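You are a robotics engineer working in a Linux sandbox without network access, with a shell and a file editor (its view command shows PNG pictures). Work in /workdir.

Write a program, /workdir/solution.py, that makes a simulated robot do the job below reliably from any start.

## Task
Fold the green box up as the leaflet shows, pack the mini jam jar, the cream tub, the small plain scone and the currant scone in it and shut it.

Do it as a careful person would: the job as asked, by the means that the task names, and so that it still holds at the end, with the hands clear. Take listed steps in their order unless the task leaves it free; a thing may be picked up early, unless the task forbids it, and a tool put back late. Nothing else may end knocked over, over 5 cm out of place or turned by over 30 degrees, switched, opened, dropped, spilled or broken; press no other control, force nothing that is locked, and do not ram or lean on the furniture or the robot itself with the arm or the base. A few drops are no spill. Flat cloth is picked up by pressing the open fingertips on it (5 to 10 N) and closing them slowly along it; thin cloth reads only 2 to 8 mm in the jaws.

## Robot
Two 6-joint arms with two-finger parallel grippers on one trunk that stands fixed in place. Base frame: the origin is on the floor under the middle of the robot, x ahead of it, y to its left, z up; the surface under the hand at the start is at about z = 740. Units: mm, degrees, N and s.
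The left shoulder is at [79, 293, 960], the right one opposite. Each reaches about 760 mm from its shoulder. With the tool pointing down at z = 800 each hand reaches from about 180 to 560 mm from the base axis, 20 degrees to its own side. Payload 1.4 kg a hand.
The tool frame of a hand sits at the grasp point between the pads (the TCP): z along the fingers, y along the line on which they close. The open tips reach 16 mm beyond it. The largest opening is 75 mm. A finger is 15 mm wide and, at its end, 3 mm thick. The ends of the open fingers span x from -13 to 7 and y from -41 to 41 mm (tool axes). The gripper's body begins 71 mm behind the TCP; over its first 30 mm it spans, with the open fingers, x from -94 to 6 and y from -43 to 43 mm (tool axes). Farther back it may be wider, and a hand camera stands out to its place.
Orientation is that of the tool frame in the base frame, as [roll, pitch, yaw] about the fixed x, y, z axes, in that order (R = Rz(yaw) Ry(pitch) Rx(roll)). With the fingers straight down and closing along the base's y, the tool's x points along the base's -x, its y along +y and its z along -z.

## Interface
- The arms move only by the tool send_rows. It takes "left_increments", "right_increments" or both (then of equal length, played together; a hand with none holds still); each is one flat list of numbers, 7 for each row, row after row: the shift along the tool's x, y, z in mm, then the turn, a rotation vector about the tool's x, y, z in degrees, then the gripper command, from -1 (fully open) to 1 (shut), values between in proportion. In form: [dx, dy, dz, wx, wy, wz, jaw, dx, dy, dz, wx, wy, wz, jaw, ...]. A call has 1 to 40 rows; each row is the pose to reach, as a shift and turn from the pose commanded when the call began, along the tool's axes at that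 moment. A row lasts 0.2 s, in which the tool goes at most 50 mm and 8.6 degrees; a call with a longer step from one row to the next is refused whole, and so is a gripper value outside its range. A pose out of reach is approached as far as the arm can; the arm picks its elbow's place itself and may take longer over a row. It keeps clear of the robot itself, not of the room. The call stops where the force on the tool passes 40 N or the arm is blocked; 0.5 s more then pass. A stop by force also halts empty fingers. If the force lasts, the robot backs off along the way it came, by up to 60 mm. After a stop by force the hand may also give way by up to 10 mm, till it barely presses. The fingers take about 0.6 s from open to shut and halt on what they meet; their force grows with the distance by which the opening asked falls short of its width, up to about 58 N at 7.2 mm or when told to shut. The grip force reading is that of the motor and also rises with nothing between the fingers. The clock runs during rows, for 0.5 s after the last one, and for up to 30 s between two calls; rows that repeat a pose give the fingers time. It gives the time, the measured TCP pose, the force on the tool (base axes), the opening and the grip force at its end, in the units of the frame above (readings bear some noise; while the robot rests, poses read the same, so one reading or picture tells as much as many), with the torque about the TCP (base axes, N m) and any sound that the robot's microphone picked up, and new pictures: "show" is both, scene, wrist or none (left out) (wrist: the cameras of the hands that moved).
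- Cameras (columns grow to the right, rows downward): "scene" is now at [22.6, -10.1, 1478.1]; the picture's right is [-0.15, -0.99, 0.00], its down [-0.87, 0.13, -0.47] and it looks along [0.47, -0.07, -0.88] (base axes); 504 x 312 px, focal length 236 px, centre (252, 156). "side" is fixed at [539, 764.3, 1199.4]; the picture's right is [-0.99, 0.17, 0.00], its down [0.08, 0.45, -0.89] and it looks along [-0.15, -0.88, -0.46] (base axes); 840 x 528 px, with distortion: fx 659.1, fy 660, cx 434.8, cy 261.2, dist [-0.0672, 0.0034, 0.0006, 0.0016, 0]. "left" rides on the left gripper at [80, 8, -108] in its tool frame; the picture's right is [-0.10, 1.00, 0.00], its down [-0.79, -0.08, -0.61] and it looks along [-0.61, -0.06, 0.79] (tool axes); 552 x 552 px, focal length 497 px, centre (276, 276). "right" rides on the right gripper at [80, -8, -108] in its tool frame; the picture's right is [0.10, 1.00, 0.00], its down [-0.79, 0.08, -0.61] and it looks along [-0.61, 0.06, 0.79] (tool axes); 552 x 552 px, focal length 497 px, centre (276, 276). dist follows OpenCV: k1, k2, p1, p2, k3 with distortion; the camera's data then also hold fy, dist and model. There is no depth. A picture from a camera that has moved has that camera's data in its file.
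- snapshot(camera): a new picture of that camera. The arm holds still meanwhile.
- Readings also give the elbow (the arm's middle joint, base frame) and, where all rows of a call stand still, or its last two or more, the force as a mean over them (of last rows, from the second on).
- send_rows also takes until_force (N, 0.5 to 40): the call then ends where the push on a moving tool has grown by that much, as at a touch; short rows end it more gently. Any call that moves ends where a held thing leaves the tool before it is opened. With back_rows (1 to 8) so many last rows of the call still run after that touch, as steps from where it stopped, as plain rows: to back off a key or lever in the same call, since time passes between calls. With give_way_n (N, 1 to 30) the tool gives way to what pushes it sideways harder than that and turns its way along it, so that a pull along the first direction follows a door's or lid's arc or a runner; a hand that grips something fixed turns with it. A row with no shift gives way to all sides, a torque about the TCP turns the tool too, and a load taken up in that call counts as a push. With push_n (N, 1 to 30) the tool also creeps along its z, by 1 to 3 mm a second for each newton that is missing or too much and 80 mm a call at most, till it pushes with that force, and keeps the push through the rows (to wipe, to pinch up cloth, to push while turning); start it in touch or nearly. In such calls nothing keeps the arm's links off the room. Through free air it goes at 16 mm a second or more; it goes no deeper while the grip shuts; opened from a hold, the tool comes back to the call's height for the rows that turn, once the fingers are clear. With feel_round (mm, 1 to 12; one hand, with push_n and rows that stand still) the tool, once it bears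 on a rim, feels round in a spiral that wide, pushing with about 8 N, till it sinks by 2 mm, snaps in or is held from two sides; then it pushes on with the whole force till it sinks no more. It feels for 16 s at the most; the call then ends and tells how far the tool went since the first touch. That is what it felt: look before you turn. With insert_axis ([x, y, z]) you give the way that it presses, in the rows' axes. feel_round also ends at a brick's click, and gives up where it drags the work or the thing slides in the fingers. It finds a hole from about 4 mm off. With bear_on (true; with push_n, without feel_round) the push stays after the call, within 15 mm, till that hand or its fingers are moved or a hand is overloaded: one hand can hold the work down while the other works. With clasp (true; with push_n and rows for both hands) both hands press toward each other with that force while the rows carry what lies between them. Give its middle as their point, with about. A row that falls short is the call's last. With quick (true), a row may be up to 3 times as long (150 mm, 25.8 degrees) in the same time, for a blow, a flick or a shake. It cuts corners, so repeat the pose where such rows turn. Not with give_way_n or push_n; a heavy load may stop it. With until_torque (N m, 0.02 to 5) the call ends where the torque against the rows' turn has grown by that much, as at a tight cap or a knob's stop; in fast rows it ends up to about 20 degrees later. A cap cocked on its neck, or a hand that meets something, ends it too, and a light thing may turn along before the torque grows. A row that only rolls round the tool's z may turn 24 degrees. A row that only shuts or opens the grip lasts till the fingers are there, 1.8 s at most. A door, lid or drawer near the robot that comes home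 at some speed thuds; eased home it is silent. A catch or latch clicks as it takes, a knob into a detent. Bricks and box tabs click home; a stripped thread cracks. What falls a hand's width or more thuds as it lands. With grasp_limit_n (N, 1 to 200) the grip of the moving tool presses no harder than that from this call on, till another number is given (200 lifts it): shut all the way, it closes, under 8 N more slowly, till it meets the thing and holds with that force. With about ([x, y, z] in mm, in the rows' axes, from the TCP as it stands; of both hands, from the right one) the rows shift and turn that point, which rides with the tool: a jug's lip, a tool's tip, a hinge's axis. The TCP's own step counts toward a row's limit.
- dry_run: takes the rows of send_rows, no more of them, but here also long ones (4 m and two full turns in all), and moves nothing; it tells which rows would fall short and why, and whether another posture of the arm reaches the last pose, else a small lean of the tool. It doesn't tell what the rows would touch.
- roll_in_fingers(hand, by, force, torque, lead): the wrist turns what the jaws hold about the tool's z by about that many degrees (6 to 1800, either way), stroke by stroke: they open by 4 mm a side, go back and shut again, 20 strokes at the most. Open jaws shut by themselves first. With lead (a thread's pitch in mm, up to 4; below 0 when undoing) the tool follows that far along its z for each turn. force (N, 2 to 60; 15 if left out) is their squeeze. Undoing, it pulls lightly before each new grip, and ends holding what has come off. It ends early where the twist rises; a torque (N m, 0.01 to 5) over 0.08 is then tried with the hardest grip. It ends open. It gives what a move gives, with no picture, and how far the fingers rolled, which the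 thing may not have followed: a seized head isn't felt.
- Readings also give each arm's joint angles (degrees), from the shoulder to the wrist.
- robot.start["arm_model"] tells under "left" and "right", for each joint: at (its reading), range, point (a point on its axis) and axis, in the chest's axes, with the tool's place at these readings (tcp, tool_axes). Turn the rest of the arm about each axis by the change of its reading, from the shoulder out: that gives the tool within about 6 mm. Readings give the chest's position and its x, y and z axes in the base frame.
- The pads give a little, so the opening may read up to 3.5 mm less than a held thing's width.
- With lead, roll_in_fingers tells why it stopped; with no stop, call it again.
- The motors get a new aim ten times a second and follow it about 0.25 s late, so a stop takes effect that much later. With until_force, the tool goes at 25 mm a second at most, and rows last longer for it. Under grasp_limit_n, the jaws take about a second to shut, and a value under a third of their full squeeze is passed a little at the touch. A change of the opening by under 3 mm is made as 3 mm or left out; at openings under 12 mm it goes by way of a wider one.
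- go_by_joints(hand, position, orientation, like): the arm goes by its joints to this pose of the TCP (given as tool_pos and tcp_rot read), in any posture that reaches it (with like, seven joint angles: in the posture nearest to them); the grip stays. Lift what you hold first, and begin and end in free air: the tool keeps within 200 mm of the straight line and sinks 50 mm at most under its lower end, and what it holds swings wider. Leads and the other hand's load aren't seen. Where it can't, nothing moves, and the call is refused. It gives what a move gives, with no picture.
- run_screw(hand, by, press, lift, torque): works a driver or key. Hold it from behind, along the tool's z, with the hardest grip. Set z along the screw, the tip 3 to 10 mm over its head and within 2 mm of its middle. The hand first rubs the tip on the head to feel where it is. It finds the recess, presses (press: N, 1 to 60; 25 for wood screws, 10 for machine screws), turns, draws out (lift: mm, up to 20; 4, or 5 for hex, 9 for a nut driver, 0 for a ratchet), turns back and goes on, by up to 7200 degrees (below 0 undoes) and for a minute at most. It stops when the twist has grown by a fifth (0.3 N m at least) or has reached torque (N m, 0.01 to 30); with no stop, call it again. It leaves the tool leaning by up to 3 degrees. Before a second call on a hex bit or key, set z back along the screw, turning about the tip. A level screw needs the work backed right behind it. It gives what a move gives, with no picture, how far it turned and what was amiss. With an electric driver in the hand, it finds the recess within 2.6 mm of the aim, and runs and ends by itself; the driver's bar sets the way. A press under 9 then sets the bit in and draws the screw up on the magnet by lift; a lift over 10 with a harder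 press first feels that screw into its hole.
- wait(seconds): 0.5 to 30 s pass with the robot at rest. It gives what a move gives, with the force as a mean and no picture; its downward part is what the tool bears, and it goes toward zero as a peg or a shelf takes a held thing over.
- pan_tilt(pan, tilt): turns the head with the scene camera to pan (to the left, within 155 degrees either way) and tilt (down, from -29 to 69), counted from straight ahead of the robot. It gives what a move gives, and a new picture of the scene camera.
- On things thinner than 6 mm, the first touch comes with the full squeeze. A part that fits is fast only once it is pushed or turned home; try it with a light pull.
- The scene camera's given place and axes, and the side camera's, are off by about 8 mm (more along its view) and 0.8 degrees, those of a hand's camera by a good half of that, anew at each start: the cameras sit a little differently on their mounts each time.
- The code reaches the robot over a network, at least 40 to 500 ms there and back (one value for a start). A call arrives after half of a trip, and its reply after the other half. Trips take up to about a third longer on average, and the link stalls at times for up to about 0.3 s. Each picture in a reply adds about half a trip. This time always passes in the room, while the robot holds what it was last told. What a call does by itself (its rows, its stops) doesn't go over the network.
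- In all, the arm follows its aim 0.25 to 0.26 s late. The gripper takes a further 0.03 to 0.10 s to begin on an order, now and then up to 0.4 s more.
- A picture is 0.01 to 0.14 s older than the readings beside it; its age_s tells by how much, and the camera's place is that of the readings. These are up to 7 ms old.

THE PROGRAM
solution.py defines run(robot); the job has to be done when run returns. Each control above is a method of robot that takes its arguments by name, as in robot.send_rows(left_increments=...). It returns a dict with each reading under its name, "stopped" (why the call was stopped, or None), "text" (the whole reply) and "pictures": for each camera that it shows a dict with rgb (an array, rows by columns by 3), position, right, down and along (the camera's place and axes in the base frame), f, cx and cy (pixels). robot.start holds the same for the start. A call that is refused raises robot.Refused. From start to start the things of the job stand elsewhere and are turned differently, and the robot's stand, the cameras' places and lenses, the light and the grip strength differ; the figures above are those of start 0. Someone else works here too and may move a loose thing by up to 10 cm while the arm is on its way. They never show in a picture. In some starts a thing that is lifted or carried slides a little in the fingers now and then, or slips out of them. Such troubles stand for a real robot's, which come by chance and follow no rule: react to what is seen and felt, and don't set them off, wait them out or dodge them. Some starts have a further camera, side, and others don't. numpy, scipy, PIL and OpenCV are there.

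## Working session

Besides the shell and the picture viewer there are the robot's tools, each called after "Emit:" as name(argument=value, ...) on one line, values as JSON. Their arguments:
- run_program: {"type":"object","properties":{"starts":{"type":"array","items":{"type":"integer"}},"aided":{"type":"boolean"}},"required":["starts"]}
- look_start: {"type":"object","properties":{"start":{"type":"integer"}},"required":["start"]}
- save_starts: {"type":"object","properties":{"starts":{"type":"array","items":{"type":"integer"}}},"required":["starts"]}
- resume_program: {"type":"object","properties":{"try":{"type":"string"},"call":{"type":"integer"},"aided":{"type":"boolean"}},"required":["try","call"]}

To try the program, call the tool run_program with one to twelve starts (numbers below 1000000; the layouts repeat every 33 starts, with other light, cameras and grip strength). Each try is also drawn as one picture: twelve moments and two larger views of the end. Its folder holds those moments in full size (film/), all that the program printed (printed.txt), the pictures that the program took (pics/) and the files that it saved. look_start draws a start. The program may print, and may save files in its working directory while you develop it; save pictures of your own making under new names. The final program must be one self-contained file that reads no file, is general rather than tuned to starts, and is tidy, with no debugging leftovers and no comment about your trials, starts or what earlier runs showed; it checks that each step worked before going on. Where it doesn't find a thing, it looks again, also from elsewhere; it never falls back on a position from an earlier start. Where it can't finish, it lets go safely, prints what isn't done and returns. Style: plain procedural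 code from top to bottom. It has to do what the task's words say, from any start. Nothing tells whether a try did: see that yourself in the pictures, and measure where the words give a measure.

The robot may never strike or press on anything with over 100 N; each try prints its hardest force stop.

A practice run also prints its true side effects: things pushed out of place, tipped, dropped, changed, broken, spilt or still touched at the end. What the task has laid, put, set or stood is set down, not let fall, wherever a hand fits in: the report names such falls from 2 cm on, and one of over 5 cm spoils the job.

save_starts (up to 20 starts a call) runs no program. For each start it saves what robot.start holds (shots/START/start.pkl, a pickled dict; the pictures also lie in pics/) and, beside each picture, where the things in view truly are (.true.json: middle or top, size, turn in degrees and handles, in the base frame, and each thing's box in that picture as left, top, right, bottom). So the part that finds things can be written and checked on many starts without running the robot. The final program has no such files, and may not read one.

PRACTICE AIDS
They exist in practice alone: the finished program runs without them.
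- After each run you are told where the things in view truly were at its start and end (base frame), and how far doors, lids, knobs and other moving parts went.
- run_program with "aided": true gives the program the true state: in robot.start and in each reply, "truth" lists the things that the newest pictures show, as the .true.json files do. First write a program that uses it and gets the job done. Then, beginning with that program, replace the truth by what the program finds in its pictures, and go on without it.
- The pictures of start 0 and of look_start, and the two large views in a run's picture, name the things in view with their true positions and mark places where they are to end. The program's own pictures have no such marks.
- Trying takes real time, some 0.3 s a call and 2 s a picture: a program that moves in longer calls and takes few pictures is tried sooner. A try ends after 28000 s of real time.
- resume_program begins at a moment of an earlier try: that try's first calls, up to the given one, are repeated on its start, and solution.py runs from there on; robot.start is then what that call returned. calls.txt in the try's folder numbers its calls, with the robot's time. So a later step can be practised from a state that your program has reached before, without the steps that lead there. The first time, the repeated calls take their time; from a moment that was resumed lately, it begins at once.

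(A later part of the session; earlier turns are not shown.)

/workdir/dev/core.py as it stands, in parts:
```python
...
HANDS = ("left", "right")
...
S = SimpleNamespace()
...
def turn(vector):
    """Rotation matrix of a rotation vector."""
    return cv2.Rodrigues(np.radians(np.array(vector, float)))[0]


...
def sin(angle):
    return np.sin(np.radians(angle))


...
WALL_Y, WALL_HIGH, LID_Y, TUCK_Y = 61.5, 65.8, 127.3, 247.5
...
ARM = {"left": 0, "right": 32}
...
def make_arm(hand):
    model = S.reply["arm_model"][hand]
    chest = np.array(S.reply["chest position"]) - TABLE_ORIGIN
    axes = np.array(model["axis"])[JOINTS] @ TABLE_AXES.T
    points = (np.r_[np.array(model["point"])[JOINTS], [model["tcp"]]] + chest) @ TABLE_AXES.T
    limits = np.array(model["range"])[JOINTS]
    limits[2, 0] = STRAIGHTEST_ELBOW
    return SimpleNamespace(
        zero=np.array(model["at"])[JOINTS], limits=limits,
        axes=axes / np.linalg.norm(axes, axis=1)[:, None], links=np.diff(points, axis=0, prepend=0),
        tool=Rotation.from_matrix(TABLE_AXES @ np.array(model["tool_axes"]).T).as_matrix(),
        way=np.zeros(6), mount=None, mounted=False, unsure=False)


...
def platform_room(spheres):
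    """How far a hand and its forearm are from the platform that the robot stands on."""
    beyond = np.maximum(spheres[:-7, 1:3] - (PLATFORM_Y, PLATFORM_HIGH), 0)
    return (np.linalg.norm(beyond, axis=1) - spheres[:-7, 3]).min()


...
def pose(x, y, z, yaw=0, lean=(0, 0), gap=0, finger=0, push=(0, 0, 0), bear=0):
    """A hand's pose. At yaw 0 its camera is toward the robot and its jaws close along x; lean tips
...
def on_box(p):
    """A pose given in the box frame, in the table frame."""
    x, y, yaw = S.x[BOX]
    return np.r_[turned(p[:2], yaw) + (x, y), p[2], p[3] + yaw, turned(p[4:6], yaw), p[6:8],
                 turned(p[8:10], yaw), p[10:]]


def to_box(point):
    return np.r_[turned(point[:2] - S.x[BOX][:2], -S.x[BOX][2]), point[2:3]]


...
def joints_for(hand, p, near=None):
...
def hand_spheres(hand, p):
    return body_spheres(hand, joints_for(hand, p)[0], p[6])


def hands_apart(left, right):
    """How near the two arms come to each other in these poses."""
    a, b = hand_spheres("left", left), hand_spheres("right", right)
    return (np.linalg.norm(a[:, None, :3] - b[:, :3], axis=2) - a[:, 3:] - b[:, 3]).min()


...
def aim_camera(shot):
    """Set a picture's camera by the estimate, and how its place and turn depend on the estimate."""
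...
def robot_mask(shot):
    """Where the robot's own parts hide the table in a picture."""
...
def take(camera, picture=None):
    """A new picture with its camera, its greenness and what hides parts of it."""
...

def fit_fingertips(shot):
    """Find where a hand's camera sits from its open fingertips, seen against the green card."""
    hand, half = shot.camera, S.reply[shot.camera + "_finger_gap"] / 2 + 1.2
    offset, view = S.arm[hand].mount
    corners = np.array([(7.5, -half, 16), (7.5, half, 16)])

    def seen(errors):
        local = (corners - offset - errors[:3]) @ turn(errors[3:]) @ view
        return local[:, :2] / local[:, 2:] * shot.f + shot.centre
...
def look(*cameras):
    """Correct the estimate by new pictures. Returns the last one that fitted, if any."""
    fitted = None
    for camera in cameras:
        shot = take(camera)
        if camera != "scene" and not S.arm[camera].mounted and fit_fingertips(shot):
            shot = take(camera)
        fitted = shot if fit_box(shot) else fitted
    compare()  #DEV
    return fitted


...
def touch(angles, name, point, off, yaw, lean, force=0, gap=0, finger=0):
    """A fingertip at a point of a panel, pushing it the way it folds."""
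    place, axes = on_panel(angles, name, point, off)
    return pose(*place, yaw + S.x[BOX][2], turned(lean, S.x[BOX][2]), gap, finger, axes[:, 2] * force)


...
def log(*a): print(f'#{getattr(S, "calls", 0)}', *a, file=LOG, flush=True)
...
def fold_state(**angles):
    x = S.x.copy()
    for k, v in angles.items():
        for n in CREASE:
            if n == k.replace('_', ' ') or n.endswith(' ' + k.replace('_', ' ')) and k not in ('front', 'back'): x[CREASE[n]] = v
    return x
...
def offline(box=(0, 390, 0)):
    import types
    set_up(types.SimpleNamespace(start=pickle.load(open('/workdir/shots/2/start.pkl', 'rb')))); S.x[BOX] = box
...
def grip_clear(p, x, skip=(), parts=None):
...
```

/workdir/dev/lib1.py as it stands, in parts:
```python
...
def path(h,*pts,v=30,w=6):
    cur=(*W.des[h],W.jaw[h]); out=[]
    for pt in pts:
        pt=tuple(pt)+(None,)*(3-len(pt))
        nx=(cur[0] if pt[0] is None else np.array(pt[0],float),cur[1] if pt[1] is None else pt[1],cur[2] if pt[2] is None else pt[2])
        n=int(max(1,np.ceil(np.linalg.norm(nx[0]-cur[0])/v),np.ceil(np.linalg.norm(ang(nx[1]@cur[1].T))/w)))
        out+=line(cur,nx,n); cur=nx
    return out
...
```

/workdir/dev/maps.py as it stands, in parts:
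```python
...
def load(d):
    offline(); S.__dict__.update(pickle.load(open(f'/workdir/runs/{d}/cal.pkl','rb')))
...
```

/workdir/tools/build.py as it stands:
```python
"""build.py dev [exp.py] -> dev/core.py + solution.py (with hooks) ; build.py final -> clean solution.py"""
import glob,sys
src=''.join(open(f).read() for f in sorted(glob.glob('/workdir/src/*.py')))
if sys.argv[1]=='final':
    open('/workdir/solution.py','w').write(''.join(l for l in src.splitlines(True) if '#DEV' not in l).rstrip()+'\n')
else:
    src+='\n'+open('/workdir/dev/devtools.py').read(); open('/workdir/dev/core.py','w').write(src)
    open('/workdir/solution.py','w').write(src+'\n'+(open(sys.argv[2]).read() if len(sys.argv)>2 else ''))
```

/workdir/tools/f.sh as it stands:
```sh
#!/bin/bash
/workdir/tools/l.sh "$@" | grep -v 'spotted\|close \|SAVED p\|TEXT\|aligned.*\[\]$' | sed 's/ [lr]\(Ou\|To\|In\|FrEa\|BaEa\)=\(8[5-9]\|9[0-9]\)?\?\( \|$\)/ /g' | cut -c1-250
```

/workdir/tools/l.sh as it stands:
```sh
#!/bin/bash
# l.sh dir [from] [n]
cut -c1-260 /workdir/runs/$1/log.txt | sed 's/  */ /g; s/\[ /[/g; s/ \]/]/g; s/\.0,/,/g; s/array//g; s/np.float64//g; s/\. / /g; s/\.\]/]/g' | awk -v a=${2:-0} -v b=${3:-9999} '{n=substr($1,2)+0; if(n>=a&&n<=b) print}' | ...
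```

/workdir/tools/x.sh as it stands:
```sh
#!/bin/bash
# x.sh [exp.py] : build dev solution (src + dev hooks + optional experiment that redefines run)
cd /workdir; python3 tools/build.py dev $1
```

```bash
cd /workdir; grep -H 'fingertips' runs/09[0-3]*/log.txt | sed 's/  */ /g; s/runs.//; s/.log.txt//' | cut -c1-150; tools/f.sh 093_start340 158 180 | cut -c1-170;  tools/f.sh 093_start350 173 195 | cut -c1-170; tools/f.sh 093_start336 170 190 | cut -c1-170
```

```text
092_start333:#6 fingertips left [132.6 222. 399.3 197. ] [-0. 0.5 -0.2 -0.5] [-0.3 3.1 -0.6 -0.3 -0. 0.1]
092_start333:#20 fingertips right [115.9 195. 400.4 231. ] [ 0.6 -2. 0.1 2.7] [-3.9 4.5 6.9 0.5 -0. -1.4]
092_start337:#6 fingertips left [129.5 245. 403.6 221. ] [-0. 0.2 -0. -0.5] [ 2.4 2.2 6.2 -0.2 0.1 0.1]
092_start337:#20 fingertips right [130.5 233. 401.3 255. ] [-0. -0. -0. -0.2] [ 6.1 2.5 6.1 -0.2 0.1 -0. ]
092_start339:#6 fingertips left [148.1 237. 414.5 215. ] [ 0.1 -0.1 0. 0.3] [ 4.4 -0.7 1.5 0.1 0.1 -0.1]
092_start339:#20 fingertips right [152. 214. 428.1 237. ] [-0.1 -0.2 -0. -0.1] [ 0.8 -3.2 5.3 0.2 0. 0.1]
092_start346:#7 fingertips left [153.8 235. 413.2 213. ] [ 0.3 0.2 -0.1 0.2] [ 5. -0.7 -2.3 0. 0.1 0. ]
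092_start346:#23 fingertips right [148.3 212. 408.7 234. ] [ 0.2 0. -0.1 0.2] [ 4.4 -0.8 -2.4 0.1 0.1 -0. ]
092_start347:#6 fingertips left [153.6 226. 423.2 203. ] [ 0. 0.1 0.1 -0.1] [ 0.6 -3.7 1.5 0.2 0. 0.2]
092_start347:#19 fingertips right [126.2 201. 427.3 220. ] [ 0.4 1.3 -0.4 -1.2] [-7.8 0.8 13.4 -0.4 -0.1 0.7]
092_start352:#6 fingertips left [129.7 225. 405.4 200. ] [ 0.1 0.5 0. -0.5] [-2. 1.5 3.8 -0.2 -0. 0.2]
092_start352:#20 fingertips right [146.6 201. 410.5 226. ] [ 0.2 -0.5 -0.1 0.5] [ 1.2 -0.8 -1.9 0.2 0. -0.2]
092_start353:#6 fingertips left [148.4 223. 442.1 198. ] [-0.4 -0. -0.8 0.1] [-5.3 -5.1 10.2 0.3 -0. 0.2]
092_start353:#23 fingertips right [129.9 177. 429.1 208. ] [-0. 0.2 -0.5 2.1] [-11.7 0.2 9.8 0.3 -0.3 -0.5]
092_start359:#6 fingertips left [149.7 232. 412.2 209. ] [ 0.2 0.3 -0. -0.2] [ 3.2 -1.1 -0.9 -0. 0. 0.2]
092_start359:#20 fingertips right [130.3 213. 413.2 238. ] [ 0.2 -0.5 0.1 0. ] [-1. 1.5 8.5 0. 0. -0.2]
093_start330:#8 fingertips left [132.3 230. 423.6 203. ] [ 0. 0.3 -0.2 -0.4] [-5.2 -0.9 10.5 -0.1 0. 0.2]
093_start330:#20 fingertips right [131.9 201. 417.3 230. ] [ 0.2 -0.9 -0.1 0.9] [-3.4 0.8 7.6 0.3 -0. -0.5]
093_start334:#7 fingertips left [134. 221. 408.1 198. ] [-0. -0.1 0.1 0.2] [-2.1 0.8 2.4 -0. -0. -0.1]
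093_start334:#22 fingertips right [146.8 212. 455.3 190. ] [-0.7 9.7 -0.7 -7.4] [-10.3 -3.9 14.5 -2.5 -0.3 5.2]
093_start335:#7 fingertips left [151.1 238. 429.2 214. ] [-0.2 -0.1 -0.2 -0.4] [ 1.1 -4.2 7. 0.2 0.1 0.2]
093_start335:#23 fingertips right [124.3 187. 396. 211. ] [-0.1 0.1 -0. 0.1] [-3.8 4.3 -1.1 -0.2 -0.1 -0.1]
093_start336:#6 fingertips left [150.1 215. 424.6 190. ] [-0. 0.4 -0. -0.1] [-3.7 -3.2 0.9 0.1 -0.1 0.2]
093_start336:#19 fingertips right [129.6 200. 401.3 225. ] [-0. -0.4 -0.1 0.5] [-0.2 3.1 1.1 -0. 0. -0.3]
093_start338:#6 fingertips left [157.4 223. 430.9 198. ] [-0. 0.3 -0. -0.3] [-1.1 -4.3 2.2 0.1 -0. 0.3]
093_start338:#20 fingertips right [126.3 216. 401.7 240. ] [ 0.1 -0.4 0.1 0.2] [ 1.8 2.9 5.3 -0.1 0.1 -0.2]
093_start340:#6 fingertips left [141.9 233. 401.6 210. ] [ 0.2 0.3 -0.3 -0. ] [ 4.7 1. -2.4 -0.1 0.1 0.1]
093_start340:#20 fingertips right [151.4 200. 414.3 223. ] [ 0.2 -0.2 -0. 0.1] [ 1. -1.5 -2.8 0.1 0. -0. ]
093_start342:#6 fingertips left [111.3 207. 411.9 201. ] [ 0.6 -3.1 0.4 4.2] [-8.8 2.5 12.5 1. -0.2 -2.2]
093_start342:#19 fingertips right [147. 224. 409.6 245. ] [ 0.2 0.4 -0.1 0.1] [ 6.4 -1.1 1. 0. 0.1 0.1]
093_start343:#6 fingertips left [133.3 241. 397.2 221. ] [ 0. -0.2 -0.2 0.6] [ 5.4 2.4 1.3 -0. 0.1 -0.2]
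093_start343:#19 fingertips right [147.7 202. 424.6 225. ] [-0.1 0.1 -0. -0.1] [-2.5 -2.4 3.8 0.1 -0. 0.1]
093_start348:#6 fingertips left [137.1 241. 410.8 219. ] [-0. -0.3 0. 0. ] [ 2.9 0.4 5.5 0. 0.1 -0.1]
093_start348:#20 fingertips right [142.9 190. 410.1 212. ] [ 0. 0.1 0. -0.3] [-2.3 -0.2 -2.7 -0. -0. 0.1]
093_start349:#7 fingertips left [133.6 214. 406.7 188. ] [ 0.1 0.6 0. -0.4] [-4.2 0.7 0.3 -0.2 -0.1 0.2]
093_start349:#21 fingertips right [147.1 200. 410.6 225. ] [ 0.1 -0.5 -0.1 0.5] [ 1. -0.4 -2.5 0.2 0. -0.2]
093_start350:#6 fingertips left [135.8 230. 409.2 207. ] [-0. -0.1 0. 0. ] [ 0. 0.3 3.7 -0. 0. -0. ]
093_start350:#20 fingertips right [148.2 211. 417.3 235. ] [ 0.1 -0.3 0. 0.3] [ 1.7 -1.7 1.9 0.2 0. -0.1]
093_start351:#7 fingertips left [152.7 227. 431.3 202. ] [-0.2 0.2 -0.2 -0.3] [-1.2 -4.2 5.2 0.1 0. 0.3]
093_start351:#21 fingertips right [125.9 191. 418.5 218. ] [ 0.4 0. -0.1 0.7] [-7.4 1.7 9.1 0. -0.1 -0.3]
#158 aligned [-1.5 1.5 0.2] [('back', 20, 18)]
#158 CMP [-23.2 400 -1.2] d[2.8 -2.3 -0.2] Fl=17 Ba=17? 
#158 SAVED back
#163 floor l tip [-20.5 18.3 12.1] err [-0.5 0.3 9.1] F [0.8 -0.7 28.5] gap 70.8 
#164 CMP [-22.2 403.4 0.2] d[1.8 -1.6 -0.8] Fr=30 Ba=17 rBaEa=91/90
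#164 r tip [39.8 -109.7 20] err [5.5 -2.5 -4] F [-1.2 -1.9 -4.3] gap 69.6 
#165 sweep 46 lag 9.1 force 2.5 [39.4 -102.1 27.6]
#166 sweep 48 lag 2.6 force 4.0 [39.6 -96 32.9]
#167 sweep 58 lag -4.6 force 4.9 [38.9 -83.9 42]
#168 sweep 76 lag -1.4 force 5.1 [39.5 -73.1 46.8]
#169 sweep 91 lag -4.6 force 5.7 [39.9 -58.1 50]
#170 sweep 110 lag -4.1 force 5.8 [39.8 -43.1 47.1]
#171 sweep 128 lag -2.7 force 5.7 [39.5 -30.9 40.1]
#172 EXTRA {'stopped in row 2 (left hand)': 'the force on the tool passed its limit at 40 N (the readings are from after the stop); the commanded pose is now the measured
#172 STOP fold_front_wall/sweep stopped in row 2 (left hand): the force on the tool passed its limit at 40 N (the readings are from after the stop); the commanded pose is
#174 sweep 144 lag 2.0 force 5.5 [38.8 -23.6 34.2]
#175 sweep 154 lag 7.6 force 7.1 [38.4 -20.8 31.7]
#176 sweep 158 lag 7.0 force 9 [38.2 -19.3 28.2]
#177 sweep 163 lag 8.5 force 9 [38 -18.3 26.1]
#178 sweep 165 lag 8.0 force 9 [37.8 -17.4 23.7]
#173 aligned [1.5 0.8 0] [('back', 20, 18)]
#173 CMP [-49.5 403.1 0.3] d[0.5 -5.2 -0.7] Fl=17 Ba=17? 
#173 SAVED back
#178 floor l tip [-19.7 19.8 11.1] err [0.3 1.8 8.1] F [-0.9 -3.2 26.2] gap 70.3 
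#179 CMP [-47.8 406.4 2] d[0.2 -4.6 -1] Fr=25 Ba=17 
#179 r tip [37.1 -113.3 17.7] err [4.3 -6 -6.3] F [-0.6 -1.8 -3.8] gap 69.4 
#180 sweep 46 lag 11.2 force 2.5 [38.3 -105.7 28]
#181 sweep 45 lag 5.9 force 4.1 [38.2 -102.6 31.6]
#182 sweep 51 lag -4.1 force 5.2 [36.6 -90.2 40.3]
#183 sweep 69 lag -5.8 force 5.6 [35.9 -75.4 48.3]
#184 sweep 89 lag -5.4 force 5.7 [36.3 -59 52.3]
#185 sweep 109 lag -3.2 force 5.8 [36.5 -43.8 50.4]
#186 sweep 126 lag -2.6 force 6.0 [36.2 -30.6 43.8]
#187 sweep 142 lag 2.0 force 5.9 [35.9 -23.3 36.9]
#188 sweep 152 lag 7.3 force 7.4 [35.7 -20.7 33.5]
#189 sweep 157 lag 8.2 force 9 [35.9 -19.6 31]
#190 sweep 160 lag 8.9 force 9 [35.6 -18.7 29.2]
#191 sweep 162 lag 9.3 force 9 [35.3 -18 27.9]
#192 sweep 163 lag 9.4 force 9 [35.2 -17.6 26.5]
#193 sweep 165 lag 8.6 force 9 [35 -16.5 24.7]
#170 aligned [0 2.2 -0.5] [('back', 20, 18)]
#170 CMP [-40.2 400.8 -1] d[2.8 -2.2 0] Fl=17 Ba=17? 
#170 SAVED back
#175 floor l tip [-20.4 19.4 9.2] err [-0.4 1.4 6.2] F [0.8 -2.1 27] gap 69.3 
#176 CMP [-38 404.4 1.1] d[3 -3.6 0.1] Fr=31 Ba=17 
#176 r tip [38.1 -111.3 20.7] err [6.3 -3.5 -3.3] F [0.5 -1.9 -3.4] gap 69.3 
#177 sweep 46 lag 8.3 force 2.5 [37.4 -103.4 29.9]
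#178 sweep 49 lag 2.7 force 3.9 [37.3 -97.5 35.4]
#179 sweep 59 lag -4.2 force 4.8 [36.7 -85 44.1]
#180 sweep 77 lag -4.1 force 5.1 [37.3 -70.9 49.9]
#181 sweep 95 lag -5.6 force 5.4 [37.6 -53.9 51.7]
#182 sweep 114 lag -3.9 force 5.4 [37.6 -38.5 47.9]
#183 sweep 132 lag -1.9 force 5.3 [37.6 -27 40]
#184 sweep 147 lag 4.6 force 5.3 [37.8 -21.9 34.8]
#185 sweep 155 lag 7.3 force 7.9 [38.3 -19.4 31.7]
#186 sweep 159 lag 7.6 force 9 [38.4 -17.8 28.7]
#187 sweep 163 lag 8.4 force 9 [38.2 -16.7 26.4]
#188 sweep 165 lag 3.9 force 9 [38 -14.1 20.4]
```

```bash
cd /workdir; ls runs/093_start334/pics | head -30 | tr '\n' ' '; grep -n 'snapshot' runs/093_start334/calls.txt | head -14 | cut -c1-80
```

```text
000_left.json 000_left.png 000_right.json 000_right.png 000_scene.json 000_scene.png 000_side.json 000_side.png 003_scene.json 003_scene.png 004_scene.json 004_scene.png 008_left.json 008_left.png 010_left.json 010_left.png 013_left.json 013_left.png 015_left.json 015_left.png 018_left.json 018_left.png 021_left.json 021_left.png 023_scene.json 023_scene.png 027_right.json 027_right.png 029_right.json 029_right.png 4:4 5.3 s snapshot
7:7 12.4 s snapshot
9:9 14.9 s snapshot
11:11 19.1 s snapshot
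13:13 23.1 s snapshot
15:15 28.8 s snapshot
17:17 34.6 s snapshot
19:19 38.9 s snapshot
22:22 46.1 s snapshot
24:24 48.7 s snapshot
27:27 54.9 s snapshot
29:29 58.9 s snapshot
32:32 66.6 s snapshot
34:34 72.5 s snapshot
```

```bash
cd /workdir; cat > /tmp/ft.py <<'E'
import sys, glob, re, cv2, numpy as np
ims=[]
for d,h in (('093_start334','right'),('093_start342','left'),('092_start333','right'),('092_start347','right'),('092_start353','right'),('093_start330','left')):
    f=sorted(glob.glob(f'/workdir/runs/{d}/pics/*_{h}.png'))[1]
    l=[l for l in open(f'/workdir/runs/{d}/log.txt') if 'fingertips '+h in l][0]
    v=np.array(re.search(r'\[(.*?)\]',l)[1].split(),float).reshape(2,2)
    im=cv2.imread(f)
    for p in v: cv2.circle(im,(int(p[0]),int(p[1])),3,(0,0,255),1)
    ims.append(im[120:340])
cv2.imwrite('/workdir/view/a.png',np.vstack([np.hstack(ims[i:i+2]) for i in (0,2,4)]))
E
rm -f view/a.png; python3 /tmp/ft.py
```

```text
(no output)
```

View /workdir/view/a.png

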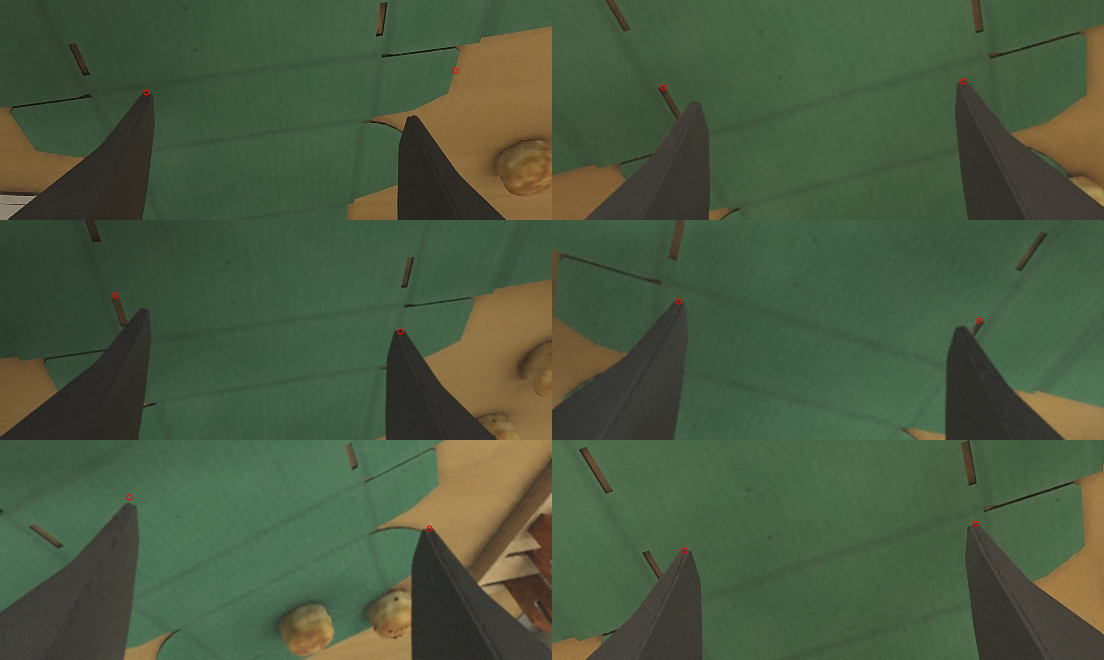

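```bash
cd /workdir; cat > dev/t_tips.py <<'E'
import sys, glob, json, re; sys.path.insert(0,'/workdir/dev')
from core import *
offline()
def find_fingertip(smooth, column, row):
    hue = np.log(smooth[..., ::2] / smooth[..., 1:2])[row - 50:row + 90, column - 60:column + 60]
    inward = 1 if column > 276 else -1
    own = np.median(hue[-25:, 55 + 10 * inward:65 + 10 * inward], (0, 1))
    unlike = np.linalg.norm(hue - own, axis=2)
    labels = ndimage.label(ndimage.binary_opening(unlike < np.median(unlike[:60]) / 2, np.ones((4, 4))))[0]
    finger = labels == np.bincount(labels[-1], minlength=2)[1:].argmax() + 1
    rows, columns = np.nonzero(finger)
    if len(rows) < 600 or not 5 < rows.min() < 100 or not 8 < finger[rows.min() + 8].sum() < 22:
        return None
    return np.array([column - 59.5 + columns[rows < rows.min() + 4].mean(), row - 50 + rows.min()])
for d in sorted(glob.glob('/workdir/runs/09[23]_*')):
    for h in HANDS:
        offset, view = S.arm[h].mount; half=37.5+1.2
        out=[]
        for f in sorted(glob.glob(f'{d}/pics/*_{h}.png'))[1:7]:
            j=json.load(open(f[:-3]+'json')); rgb=cv2.imread(f)[...,::-1]
            local=(np.array([(7.5, -half, 16), (7.5, half, 16)])-offset)@view
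            px=(local[:,:2]/local[:,2:]*j['f']+(j['cx'],j['cy'])).astype(int)
            sm=cv2.GaussianBlur(rgb.astype(np.float32),(0,0),0.7)+4
            out.append([find_fingertip(sm,*p) for p in px])
        l=[l for l in open(f'{d}/log.txt') if 'fingertips '+h in l][0]
        old=np.array(re.search(r'\[(.*?)\]',l)[1].split(),float).reshape(2,2)
        s=''
        for k in (0,1):
            v=[o[k] for o in out]; m=np.median([x for x in v if x is not None],0)
            s+=f' | {m-old[k]} '+' '.join('-' if x is None else f'{np.abs(x-m).max():.0f}' for x in v)
        print(d[-3:],h[0],s)
E
tools/x.sh >/dev/null; python3 dev/t_tips.py
```

```text
333 l  | [-0.2  0. ] 0 0 1 1 0 1 | [-0.1  1. ] 0 0 1 0 1 0
333 r  | [26.6 14. ] 0 0 0 0 0 1 | [-0.1  0. ] 0 0 1 0 1 0
337 l  | [0.2 1. ] 1 1 0 0 0 0 | [-0.  0.] 0 0 0 0 0 1
337 r  | [0. 1.] 1 1 0 0 1 0 | [0.2 1. ] 1 0 0 0 0 0
339 l  | [-0.4  0. ] 0 0 0 1 0 2 | [-0.2  0. ] 0 0 0 1 0 1
339 r  | [-0.1  1. ] 1 1 0 1 0 0 | [-0.2  0. ] 0 0 0 0 0 0
346 l  | [0. 0.] 0 0 0 0 0 1 | [0.  0.5] 0 0 0 0 0 0
346 r  | [-0.3  0. ] 0 0 0 1 0 1 | [0.1 1. ] 1 1 0 0 0 0
347 l  | [-0.1  0. ] 0 0 0 1 0 1 | [-0.4  0. ] - - 0 - 0 4
347 r  | [nan nan] - - - - - - | [-16.9   7.5] 1 1 0 0 1 0
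352 l  | [-0.3  0. ] 0 0 1 0 1 1 | [-5.1  1.5] 1 1 0 0 1 2
352 r  | [-0.1  0. ] 0 0 0 0 0 0 | [0. 0.] 0 0 0 0 0 0
353 l  | [0.1 0. ] 0 0 1 0 0 0 | [-44.4  49. ] - - - - 0 -
353 r  | [-1.3  6. ] 0 - - 6 - 0 | [-0.4  1. ] 1 0 0 0 0 0
359 l  | [-0.2  0. ] 0 0 0 0 1 1 | [-0.  0.] 0 0 0 1 0 0
359 r  | [0.2 0.5] 0 0 0 0 0 1 | [-0.2  0. ] 0 0 1 0 1 0
330 l  | [0.2 0.5] 0 0 0 0 0 0 | [-0.2  1. ] 0 0 0 1 0 1
330 r  | [5.7 8. ] 1 1 0 0 1 1 | [-0.3  0. ] 0 0 1 0 0 1
334 l  | [-0.2  1. ] 1 1 0 0 0 0 | [0.1 0. ] 0 0 0 1 0 1
334 r  | [-0.1  1. ] 0 0 0 0 0 1 | [-41.9  46.5] 0 0 0 0 0 0
335 l  | [-0.2  0.5] 0 0 0 0 0 0 | [-74.9  25. ] - - - - - 0
335 r  | [45.8 19. ] - - 23 - - 23 | [-0.3  1. ] 1 0 0 0 0 0
336 l  | [-0.1  0. ] 0 0 0 1 0 1 | [nan nan] - - - - - -
336 r  | [-0.1  0. ] 0 0 3 0 - 1 | [-0.  0.] 0 0 0 0 1 0
338 l  | [-0.3  0.5] 0 0 0 0 0 0 | [-76.9  25. ] - - - - - 0
338 r  | [0.4 1. ] 1 1 8 0 - 0 | [0.1 0. ] 0 0 0 0 1 0
340 l  | [0.1 0. ] 0 0 0 0 0 1 | [0.2 0. ] 0 0 1 1 0 1
340 r  | [-0.  0.] 0 0 2 0 1 0 | [-0.1  0. ] 0 0 0 0 1 0
342 l  | [31.  15.5] 0 0 0 0 0 0 | [-0.  0.] 0 0 0 0 0 1
342 r  | [-0.1  1. ] 0 0 0 1 0 0 | [-0.3  1. ] 1 0 0 0 0 0
343 l  | [-0.3  0. ] 0 0 0 1 1 1 | [-0.1  1. ] 0 0 0 0 0 0
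343 r  | [0.2 1. ] 1 1 0 1 0 0 | [-0.2  1. ] 0 0 0 0 1 0
348 l  | [-0.1  0. ] 0 0 0 0 0 0 | [-0.3  0. ] 0 0 1 0 0 2
348 r  | [0.1 0. ] 0 0 0 0 0 1 | [-0.1  0. ] 0 0 0 1 0 1
349 l  | [-0.   0.5] 0 0 1 0 0 0 | [-0.1  0. ] 0 0 1 1 1 1
349 r  | [0.2 1. ] 1 1 0 0 0 0 | [0.1 0. ] 0 0 1 0 0 0
350 l  | [-0.2  0. ] 0 0 0 1 0 1 | [0. 0.] 0 0 0 0 0 1
350 r  | [-0.  1.] 1 1 0 0 1 0 | [0.1 0. ] 0 0 0 0 0 1
351 l  | [-0.1  0. ] 0 0 0 0 0 0 | [-18.4  44. ] 0 - - - - -
351 r  | [nan nan] - - - - - - | [-0.1  1. ] 1 1 0 0 0 1
numpy/_core/fromnumeric.py:3860: RuntimeWarning: Mean of empty slice.
  return _methods._mean(a, axis=axis, dtype=dtype,
numpy/_core/_methods.py:144: RuntimeWarning: invalid value encountered in scalar divide
  ret = ret.dtype.type(ret / rcount)
```

```bash
cd /workdir; python3 - <<'E'
s=open('dev/t_tips.py').read()
s=s.replace("inward = 1 if column > 276 else -1\n    own = np.median(hue[-25:, 55 + 10 * inward:65 + 10 * inward], (0, 1))","outward = 35 if column > 276 else -35\n    own = np.median(hue[-20:, 52 + outward:68 + outward], (0, 1))")
s=s.replace("print(d[-3:],h[0],s)","\n        if any(x is None for o in out for x in o) or any(float(t)>2.5 for t in re.findall(r'\\d+\\.?\\d*',s)): print(d[-3:],h[0],s)")
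open('dev/t_tips.py','w').write(s)
E
python3 dev/t_tips.py 2>/dev/null
```

```text
333 r  | [26.9 14. ] 0 0 0 0 1 0 | [-0.  0.] 0 0 0 0 1 0
337 r  | [-0.  1.] 1 0 0 0 1 0 | [66.1  8. ] - - 5 - 5 -
347 r  | [0.1 1. ] 1 0 1 1 0 0 | [-17.1   7.5] 0 0 0 0 1 0
352 l  | [-0.3  0. ] 0 0 0 0 1 1 | [-5.3  2. ] 2 2 0 1 0 1
353 r  | [-1.4  6. ] 0 0 0 - 1 1 | [-0.4  1. ] 1 0 0 0 0 0
330 r  | [5.6 8. ] 1 1 0 0 1 0 | [-0.3  0.5] 0 0 0 0 0 0
334 r  | [-0.3  1. ] 0 0 0 0 0 1 | [-42.  47.] 0 0 0 1 1 0
336 r  | [0. 1.] 0 0 5 0 1 0 | [-0.  0.] 0 0 0 0 0 0
338 l  | [-0.3  0.5] 0 0 0 0 0 0 | [-0.2  0.5] 0 0 0 0 0 3
340 r  | [-0.  0.] 0 0 3 1 1 0 | [-0.1  0. ] 0 0 0 0 1 0
342 l  | [31. 16.] 1 1 0 0 0 0 | [0.2 0. ] 0 0 0 0 0 1
343 l  | [-0.3  0. ] 0 0 0 1 0 1 | [nan nan] - - - - - -
```

```bash
cd /workdir; python3 - <<'E'
s=open('dev/t_tips.py').read()
a=s.index("    hue = np.log"); b=s.index("    labels =")
s=s[:a]+'''    hue = np.log(smooth[..., ::2] / smooth[..., 1:2])
    root = column + (50 if column > 276 else -50)
    own = np.median(hue[row + 120:row + 150, root - 15:root + 15], (0, 1))
    unlike = np.linalg.norm(hue[row - 50:row + 90, column - 60:column + 60] - own, axis=2)
'''+s[b:]
open('dev/t_tips.py','w').write(s)
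E
python3 dev/t_tips.py 2>/dev/null
python3 - <<'E'
import cv2,glob,numpy as np
f=sorted(glob.glob('/workdir/runs/092_start352/pics/*_left.png'))[1]
im=cv2.imread(f); c=cv2.resize(im[170:250,365:445],None,fx=5,fy=5,interpolation=cv2.INTER_NEAREST)
for p,col in (((405.4,200),(0,0,255)),((400.1,202),(0,255,255))): cv2.circle(c,(int((p[0]-365)*5),int((p[1]-170)*5)),4,col,1)
cv2.imwrite('/workdir/view/a.png',c)
E
```

```text
333 r  | [26.7 14. ] 0 0 0 0 1 1 | [-0.  0.] 0 0 0 0 1 0
347 r  | [0.1 1. ] 0 0 0 1 0 0 | [-17.    7.5] 0 0 0 0 1 0
352 l  | [-0.4  0. ] 0 0 0 0 1 1 | [-5.2  2. ] 2 2 0 1 0 1
353 r  | [-1.1  7. ] 0 1 1 - 0 0 | [-0.3  1. ] 1 0 0 0 0 0
330 r  | [5.5 8. ] 1 1 0 0 1 1 | [-0.4  0.5] 0 0 0 0 0 0
334 r  | [-0.3  1. ] 0 0 0 0 0 1 | [-42.  47.] 0 0 1 0 1 0
336 r  | [0. 1.] 0 0 6 0 1 0 | [-0.1  0. ] 0 0 0 0 0 0
342 l  | [31.  15.5] 0 0 0 0 0 0 | [0. 0.] 0 0 0 0 0 1
```

View /workdir/view/a.png

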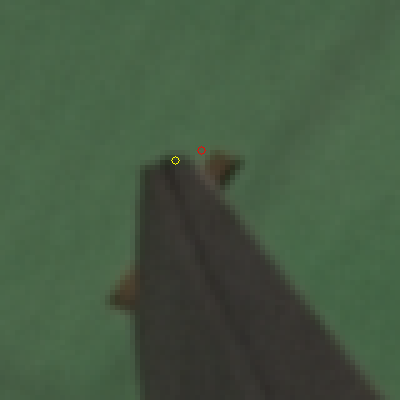

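```bash
cd /workdir; python3 - <<'E'
import sys; sys.path.insert(0,'tools'); from sub import sub
s=open('src/d_see.py').read()
a=s.index('def fit_fingertips')
s=s[:a]+'''def find_fingertip(shot, column, row):
    """The pixel of the fingertip that is to be near a pixel, told by the finger's own hue; or None."""
    hue = np.log(shot.smooth[..., ::2] / shot.smooth[..., 1:2])
    root = column + (50 if column > shot.centre[0] else -50)
    own = np.median(hue[row + 120:row + 150, root - 15:root + 15], (0, 1))
    unlike = np.linalg.norm(hue[row - 50:row + 90, column - 60:column + 60] - own, axis=2)
    labels = ndimage.label(ndimage.binary_opening(unlike < np.median(unlike[:60]) / 2, np.ones((4, 4))))[0]
    finger = labels == np.bincount(labels[-1], minlength=2)[1:].argmax() + 1
    rows, columns = np.nonzero(finger)
    if len(rows) < 600 or not 5 < rows.min() < 100 or not 8 < finger[rows.min() + 8].sum() < 22:
        return None
    return column - 59.5 + columns[rows < rows.min() + 4].mean(), row - 50.3 + rows.min()


def fit_fingertips(shot):
    """Find where a hand's camera sits from its open fingertips, once two pictures agree on them."""
    arm, half = S.arm[shot.camera], S.reply[shot.camera + "_finger_gap"] / 2 + 1.2
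    corners = np.array([(7.5, -half, 16), (7.5, half, 16)])

    def seen(errors):
        local = (corners - arm.mount[0] - errors[:3]) @ turn(errors[3:]) @ arm.mount[1]
        return local[:, :2] / local[:, 2:] * shot.f + shot.centre

    found = [find_fingertip(shot, *pixel) for pixel in seen(np.zeros(6)).astype(int)]
    if not all(found):
        return
    agreeing = [other for other in arm.sightings if abs(other - found).max() < 1.6]
    arm.sightings.append(np.array(found))
    if not agreeing:
        return
    found, index = (agreeing[0] + found) / 2, np.arange(26, 32) + ARM[shot.camera]
    for _ in range(2):
        slope = np.array([(seen(S.x[index] + e) - seen(S.x[index])).ravel() for e in np.eye(6)]).T
        gain = S.cov[:, index] @ slope.T
        gain = gain @ np.linalg.inv(slope @ gain[index] + 1.5 * np.eye(4))
        S.x = S.x + gain @ (found - seen(S.x[index])).ravel()
        S.cov = S.cov - gain @ slope @ S.cov[index]
    log("fingertips", shot.camera, np.ravel(found), (found - seen(S.x[index])).ravel(), S.x[index])  #DEV
    arm.mounted = True
    aim_camera(shot)
    shot.hidden = robot_mask(shot)
'''
open('src/d_see.py','w').write(s)
sub('f','''        if camera != "scene" and not S.arm[camera].mounted and fit_fingertips(shot):
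            shot = take(camera)
''','''        if camera != "scene" and not S.arm[camera].mounted:
            fit_fingertips(shot)
''')
sub('b','mount=None, mounted=False,','mount=None, sightings=[], mounted=False,')
E
tools/x.sh >/dev/null
cat > /tmp/fw.py <<'E'
import sys; sys.path.insert(0,'/workdir/dev')
from core import *
for site in ((0,395,0),(-94,402,0),(85,395,0)):
    offline(site)
    def at(angle, X0=32, new=True):
        gap, x, y = (np.interp(angle, (25, 90, 150), v) for v in ((72, 42, 32), (24, 26, 26), (-33, -30, -29)))
        return touch({"floor": 0, "front": angle}, "front", (X0, -WALL_Y - 47), -2 - new*19*sin(max(57-angle,0)), 88, (x, y), 0, gap, -1)
    print(site)
    for nm,L,X0,new in (('old',on_box(pose(-20,18,13,0,(-17,10),70)),38,False),('new',on_box(pose(-28,20,3,0,(-20,8),0)),34,True),('new2',on_box(pose(-28,20,3,-12,(-22,6),0)),34,True),('new3',on_box(pose(-22,20,3,-20,(-25,5),0)),30,True)):
        print(nm, 'L',round(joints_for('left',L)[1]), [(a, round(platform_room(hand_spheres('right',at(a,X0,new)))), round(hands_apart(L,at(a,X0,new))), round(joints_for('right',at(a,X0,new))[1])) for a in (25,30,35,45,90,120,135,150,165)])
        print('    ', grip_clear(L, fold_state(front=160,back=17,right_back_ear=90))[:3], grip_clear(L, fold_state(front=90,back=17))[:2])
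E
python3 /tmp/fw.py
```

```text
(0, 395, 0)
old L 33 [(25, 58, 35, 30), (30, 61, 35, 31), (35, 65, 35, 31), (45, 71, 34, 32), (90, 102, 28, 36), (120, 117, 24, 40), (135, 121, 23, 41), (150, 123, 23, 42), (165, 123, 20, 43)]
     [(-2, 'tip', 'Fl'), (11, 'tip', 'Fr'), (13, 'finger', 'Fl')] [(-2, 'tip', 'Fl'), (13, 'finger', 'Fl')]
new L 40 [(25, 49, 45, 30), (30, 53, 45, 31), (35, 58, 46, 31), (45, 68, 46, 32), (90, 102, 42, 37), (120, 117, 38, 41), (135, 121, 34, 42), (150, 123, 32, 43), (165, 123, 32, 44)]
     [(-1, 'tip', 'Fl'), (14, 'finger', 'Fl'), (15, 'finger', 'Fr')] [(-1, 'tip', 'Fl'), (14, 'finger', 'Fl')]
new2 L 45 [(25, 49, 63, 30), (30, 53, 64, 31), (35, 58, 65, 31), (45, 68, 66, 32), (90, 102, 65, 37), (120, 117, 55, 41), (135, 121, 50, 42), (150, 123, 48, 43), (165, 123, 43, 44)]
     [(-1, 'tip', 'Fl'), (12, 'finger', 'Fr'), (12, 'tip', 'Fr')] [(-1, 'tip', 'Fl'), (16, 'finger', 'Fl')]
new3 L 49 [(25, 49, 71, 31), (30, 53, 72, 31), (35, 58, 74, 32), (45, 68, 75, 33), (90, 102, 67, 38), (120, 117, 53, 41), (135, 121, 48, 43), (150, 123, 43, 44), (165, 123, 36, 44)]
     [(-1, 'tip', 'Fl'), (10, 'tip', 'Fr'), (11, 'finger', 'Fr')] [(-1, 'tip', 'Fl'), (11, 'camera', 'lFrEa')]
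(-94, 402, 0)
old L 35 [(25, 64, 35, 52), (30, 67, 35, 52), (35, 70, 35, 53), (45, 77, 34, 53), (90, 108, 28, 57), (120, 123, 24, 60), (135, 127, 23, 62), (150, 129, 23, 63), (165, 130, 20, 63)]
     [(-2, 'tip', 'Fl'), (11, 'tip', 'Fr'), (13, 'finger', 'Fl')] [(-2, 'tip', 'Fl'), (13, 'finger', 'Fl')]
new L 41 [(25, 55, 45, 52), (30, 59, 45, 53), (35, 63, 46, 53), (45, 73, 46, 54), (90, 108, 42, 58), (120, 123, 38, 61), (135, 127, 34, 63), (150, 129, 32, 64), (165, 130, 32, 64)]
     [(-1, 'tip', 'Fl'), (14, 'finger', 'Fl'), (15, 'finger', 'Fr')] [(-1, 'tip', 'Fl'), (14, 'finger', 'Fl')]
new2 L 45 [(25, 55, 63, 52), (30, 59, 64, 53), (35, 63, 65, 53), (45, 73, 66, 54), (90, 108, 65, 58), (120, 123, 55, 61), (135, 127, 50, 63), (150, 129, 48, 64), (165, 130, 43, 64)]
     [(-1, 'tip', 'Fl'), (12, 'finger', 'Fr'), (12, 'tip', 'Fr')] [(-1, 'tip', 'Fl'), (16, 'finger', 'Fl')]
new3 L 48 [(25, 55, 71, 53), (30, 59, 72, 54), (35, 63, 74, 54), (45, 73, 75, 55), (90, 108, 67, 59), (120, 123, 53, 62), (135, 127, 48, 64), (150, 129, 43, 65), (165, 130, 36, 65)]
     [(-1, 'tip', 'Fl'), (10, 'tip', 'Fr'), (11, 'finger', 'Fr')] [(-1, 'tip', 'Fl'), (11, 'camera', 'lFrEa')]
(85, 395, 0)
old L 10 [(25, 58, 35, 15), (30, 61, 35, 15), (35, 65, 35, 16), (45, 72, 34, 17), (90, 102, 28, 23), (120, 117, 24, 27), (135, 121, 23, 29), (150, 123, 23, 30), (165, 121, 20, 31)]
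     [(-2, 'tip', 'Fl'), (11, 'tip', 'Fr'), (13, 'finger', 'Fl')] [(-2, 'tip', 'Fl'), (13, 'finger', 'Fl')]
new L 27 [(25, 49, 45, 14), (30, 53, 45, 15), (35, 58, 46, 15), (45, 68, 46, 17), (90, 102, 42, 23), (120, 117, 38, 27), (135, 121, 34, 29), (150, 123, 32, 30), (165, 121, 32, 31)]
     [(-1, 'tip', 'Fl'), (14, 'finger', 'Fl'), (15, 'finger', 'Fr')] [(-1, 'tip', 'Fl'), (14, 'finger', 'Fl')]
new2 L 32 [(25, 49, 63, 14), (30, 53, 64, 15), (35, 58, 65, 15), (45, 68, 66, 17), (90, 102, 65, 23), (120, 117, 55, 27), (135, 121, 50, 29), (150, 123, 48, 30), (165, 121, 43, 31)]
     [(-1, 'tip', 'Fl'), (12, 'finger', 'Fr'), (12, 'tip', 'Fr')] [(-1, 'tip', 'Fl'), (16, 'finger', 'Fl')]
new3 L 36 [(25, 49, 71, 15), (30, 53, 72, 15), (35, 58, 74, 16), (45, 68, 75, 17), (90, 102, 67, 24), (120, 117, 53, 28), (135, 121, 48, 30), (150, 123, 43, 31), (165, 121, 36, 32)]
     [(-1, 'tip', 'Fl'), (10, 'tip', 'Fr'), (11, 'finger', 'Fr')] [(-1, 'tip', 'Fl'), (11, 'camera', 'lFrEa')]
```

```bash
cd /workdir; cat > /tmp/fw.py <<'E'
import sys; sys.path.insert(0,'/workdir/dev')
from core import *
for site in ((0,395,0),(85,395,0)):
    offline(site)
    def at(angle, X0=32, L0=42):
        gap, x, y = (np.interp(angle, (25, 90, 150), v) for v in ((72, 42, 32), (22, 26, 26), (-L0, -32, -29)))
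        return touch({"floor": 0, "front": angle}, "front", (X0, -WALL_Y - 47), -2 - 19*sin(max(90+y-angle,0)), 88, (x, y), 0, gap, -1)
    print(site, [to_box(at(a)[:3]).round() for a in (25,30,35,45,60)])
    for nm,L,X0 in (('old',on_box(pose(-20,18,13,0,(-17,10),70)),38),('a',on_box(pose(-28,20,3,0,(-20,8),0)),34),('b',on_box(pose(-28,20,3,-8,(-18,10),0)),34),('c',on_box(pose(-28,20,3,-12,(-16,12),0)),34)):
        print(nm, 'L',round(joints_for('left',L)[1]), [(a, round(platform_room(hand_spheres('right',at(a,X0)))), round(hands_apart(L,at(a,X0))), round(joints_for('right',at(a,X0))[1])) for a in (25,35,45,90,135,150,165)])
        print('    ', [[g for g in grip_clear(L, fold_state(front=f,front_ear=e,back=17,right_back_ear=90)) if 'Fr' in g[2]][:2] for f,e in ((90,0),(120,-20),(140,-50),(160,-74))])
    for fl in (10,14,17,22): print(fl, grip_clear(at(25,34), fold_state(floor=fl,back=fl,right_back_ear=90))[:4])
E
python3 /tmp/fw.py
```

```text
(0, 395, 0) [array([  32., -108.,   13.]), array([  32., -106.,   18.]), array([  32., -104.,   23.]), array([ 32., -98.,  32.]), array([ 32., -87.,  41.])]
old L 33 [(25, 26, 46, 27), (35, 38, 44, 27), (45, 51, 41, 29), (90, 96, 30, 35), (135, 120, 23, 41), (150, 123, 23, 42), (165, 123, 20, 43)]
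     [[], [], [(26, 'finger', 'Fr'), (26, 'tip', 'Fr')], [(11, 'tip', 'Fr'), (13, 'finger', 'Fr')]]
a L 40 [(25, 26, 53, 28), (35, 38, 52, 28), (45, 51, 51, 29), (90, 96, 43, 35), (135, 120, 34, 42), (150, 123, 32, 43), (165, 123, 32, 44)]
     [[(30, 'camera', 'lFrEa')], [], [(29, 'finger', 'Fr'), (29, 'root', 'Fr')], [(15, 'finger', 'Fr'), (15, 'tip', 'Fr')]]
b L 34 [(25, 26, 62, 28), (35, 38, 61, 28), (45, 51, 60, 29), (90, 96, 51, 35), (135, 120, 42, 42), (150, 123, 40, 43), (165, 123, 40, 44)]
     [[], [], [(26, 'finger', 'Fr'), (26, 'root', 'Fr')], [(14, 'finger', 'Fr'), (14, 'tip', 'Fr')]]
c L 28 [(25, 26, 66, 28), (35, 38, 65, 28), (45, 51, 63, 29), (90, 96, 53, 35), (135, 120, 43, 42), (150, 123, 41, 43), (165, 123, 41, 44)]
     [[], [], [(26, 'finger', 'Fr'), (26, 'root', 'Fr')], [(13, 'finger', 'Fr'), (13, 'tip', 'Fr')]]
10 [(-2, 'tip', 'Fr'), (-1, 'finger', 'Fr'), (10, 'root', 'Fr'), (21, 'tip', 'Fl')]
14 [(7, 'finger', 'Fr'), (7, 'tip', 'Fr'), (11, 'root', 'Fr'), (15, 'tip', 'Fl')]
17 [(12, 'tip', 'Fl'), (12, 'tip', 'Fr'), (15, 'finger', 'Fr'), (15, 'root', 'Fr')]
22 [(5, 'tip', 'Fr'), (6, 'tip', 'Fl'), (11, 'finger', 'Fr'), (16, 'root', 'Fr')]
(85, 395, 0) [array([  32., -108.,   13.]), array([  32., -106.,   18.]), array([  32., -104.,   23.]), array([ 32., -98.,  32.]), array([ 32., -87.,  41.])]
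old L 10 [(25, 26, 46, 10), (35, 38, 44, 11), (45, 51, 41, 12), (90, 96, 30, 21), (135, 120, 23, 28), (150, 123, 23, 30), (165, 121, 20, 31)]
     [[], [], [(26, 'finger', 'Fr'), (26, 'tip', 'Fr')], [(11, 'tip', 'Fr'), (13, 'finger', 'Fr')]]
a L 27 [(25, 26, 53, 10), (35, 38, 52, 11), (45, 51, 51, 13), (90, 96, 43, 22), (135, 120, 34, 29), (150, 123, 32, 30), (165, 121, 32, 31)]
     [[(30, 'camera', 'lFrEa')], [], [(29, 'finger', 'Fr'), (29, 'root', 'Fr')], [(15, 'finger', 'Fr'), (15, 'tip', 'Fr')]]
b L 13 [(25, 26, 62, 10), (35, 38, 61, 11), (45, 51, 60, 13), (90, 96, 51, 22), (135, 120, 42, 29), (150, 123, 40, 30), (165, 121, 40, 31)]
     [[], [], [(26, 'finger', 'Fr'), (26, 'root', 'Fr')], [(14, 'finger', 'Fr'), (14, 'tip', 'Fr')]]
c L -99 [(25, 26, 66, 10), (35, 38, 65, 11), (45, 51, 64, 13), (90, 96, 55, 22), (135, 120, 47, 29), (150, 123, 45, 30), (165, 121, 44, 31)]
     [[], [], [(26, 'finger', 'Fr'), (26, 'root', 'Fr')], [(13, 'finger', 'Fr'), (13, 'tip', 'Fr')]]
10 [(-2, 'tip', 'Fr'), (-1, 'finger', 'Fr'), (10, 'root', 'Fr'), (21, 'tip', 'Fl')]
14 [(7, 'finger', 'Fr'), (7, 'tip', 'Fr'), (11, 'root', 'Fr'), (15, 'tip', 'Fl')]
17 [(12, 'tip', 'Fl'), (12, 'tip', 'Fr'), (15, 'finger', 'Fr'), (15, 'root', 'Fr')]
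22 [(5, 'tip', 'Fr'), (6, 'tip', 'Fl'), (11, 'finger', 'Fr'), (16, 'root', 'Fr')]
```

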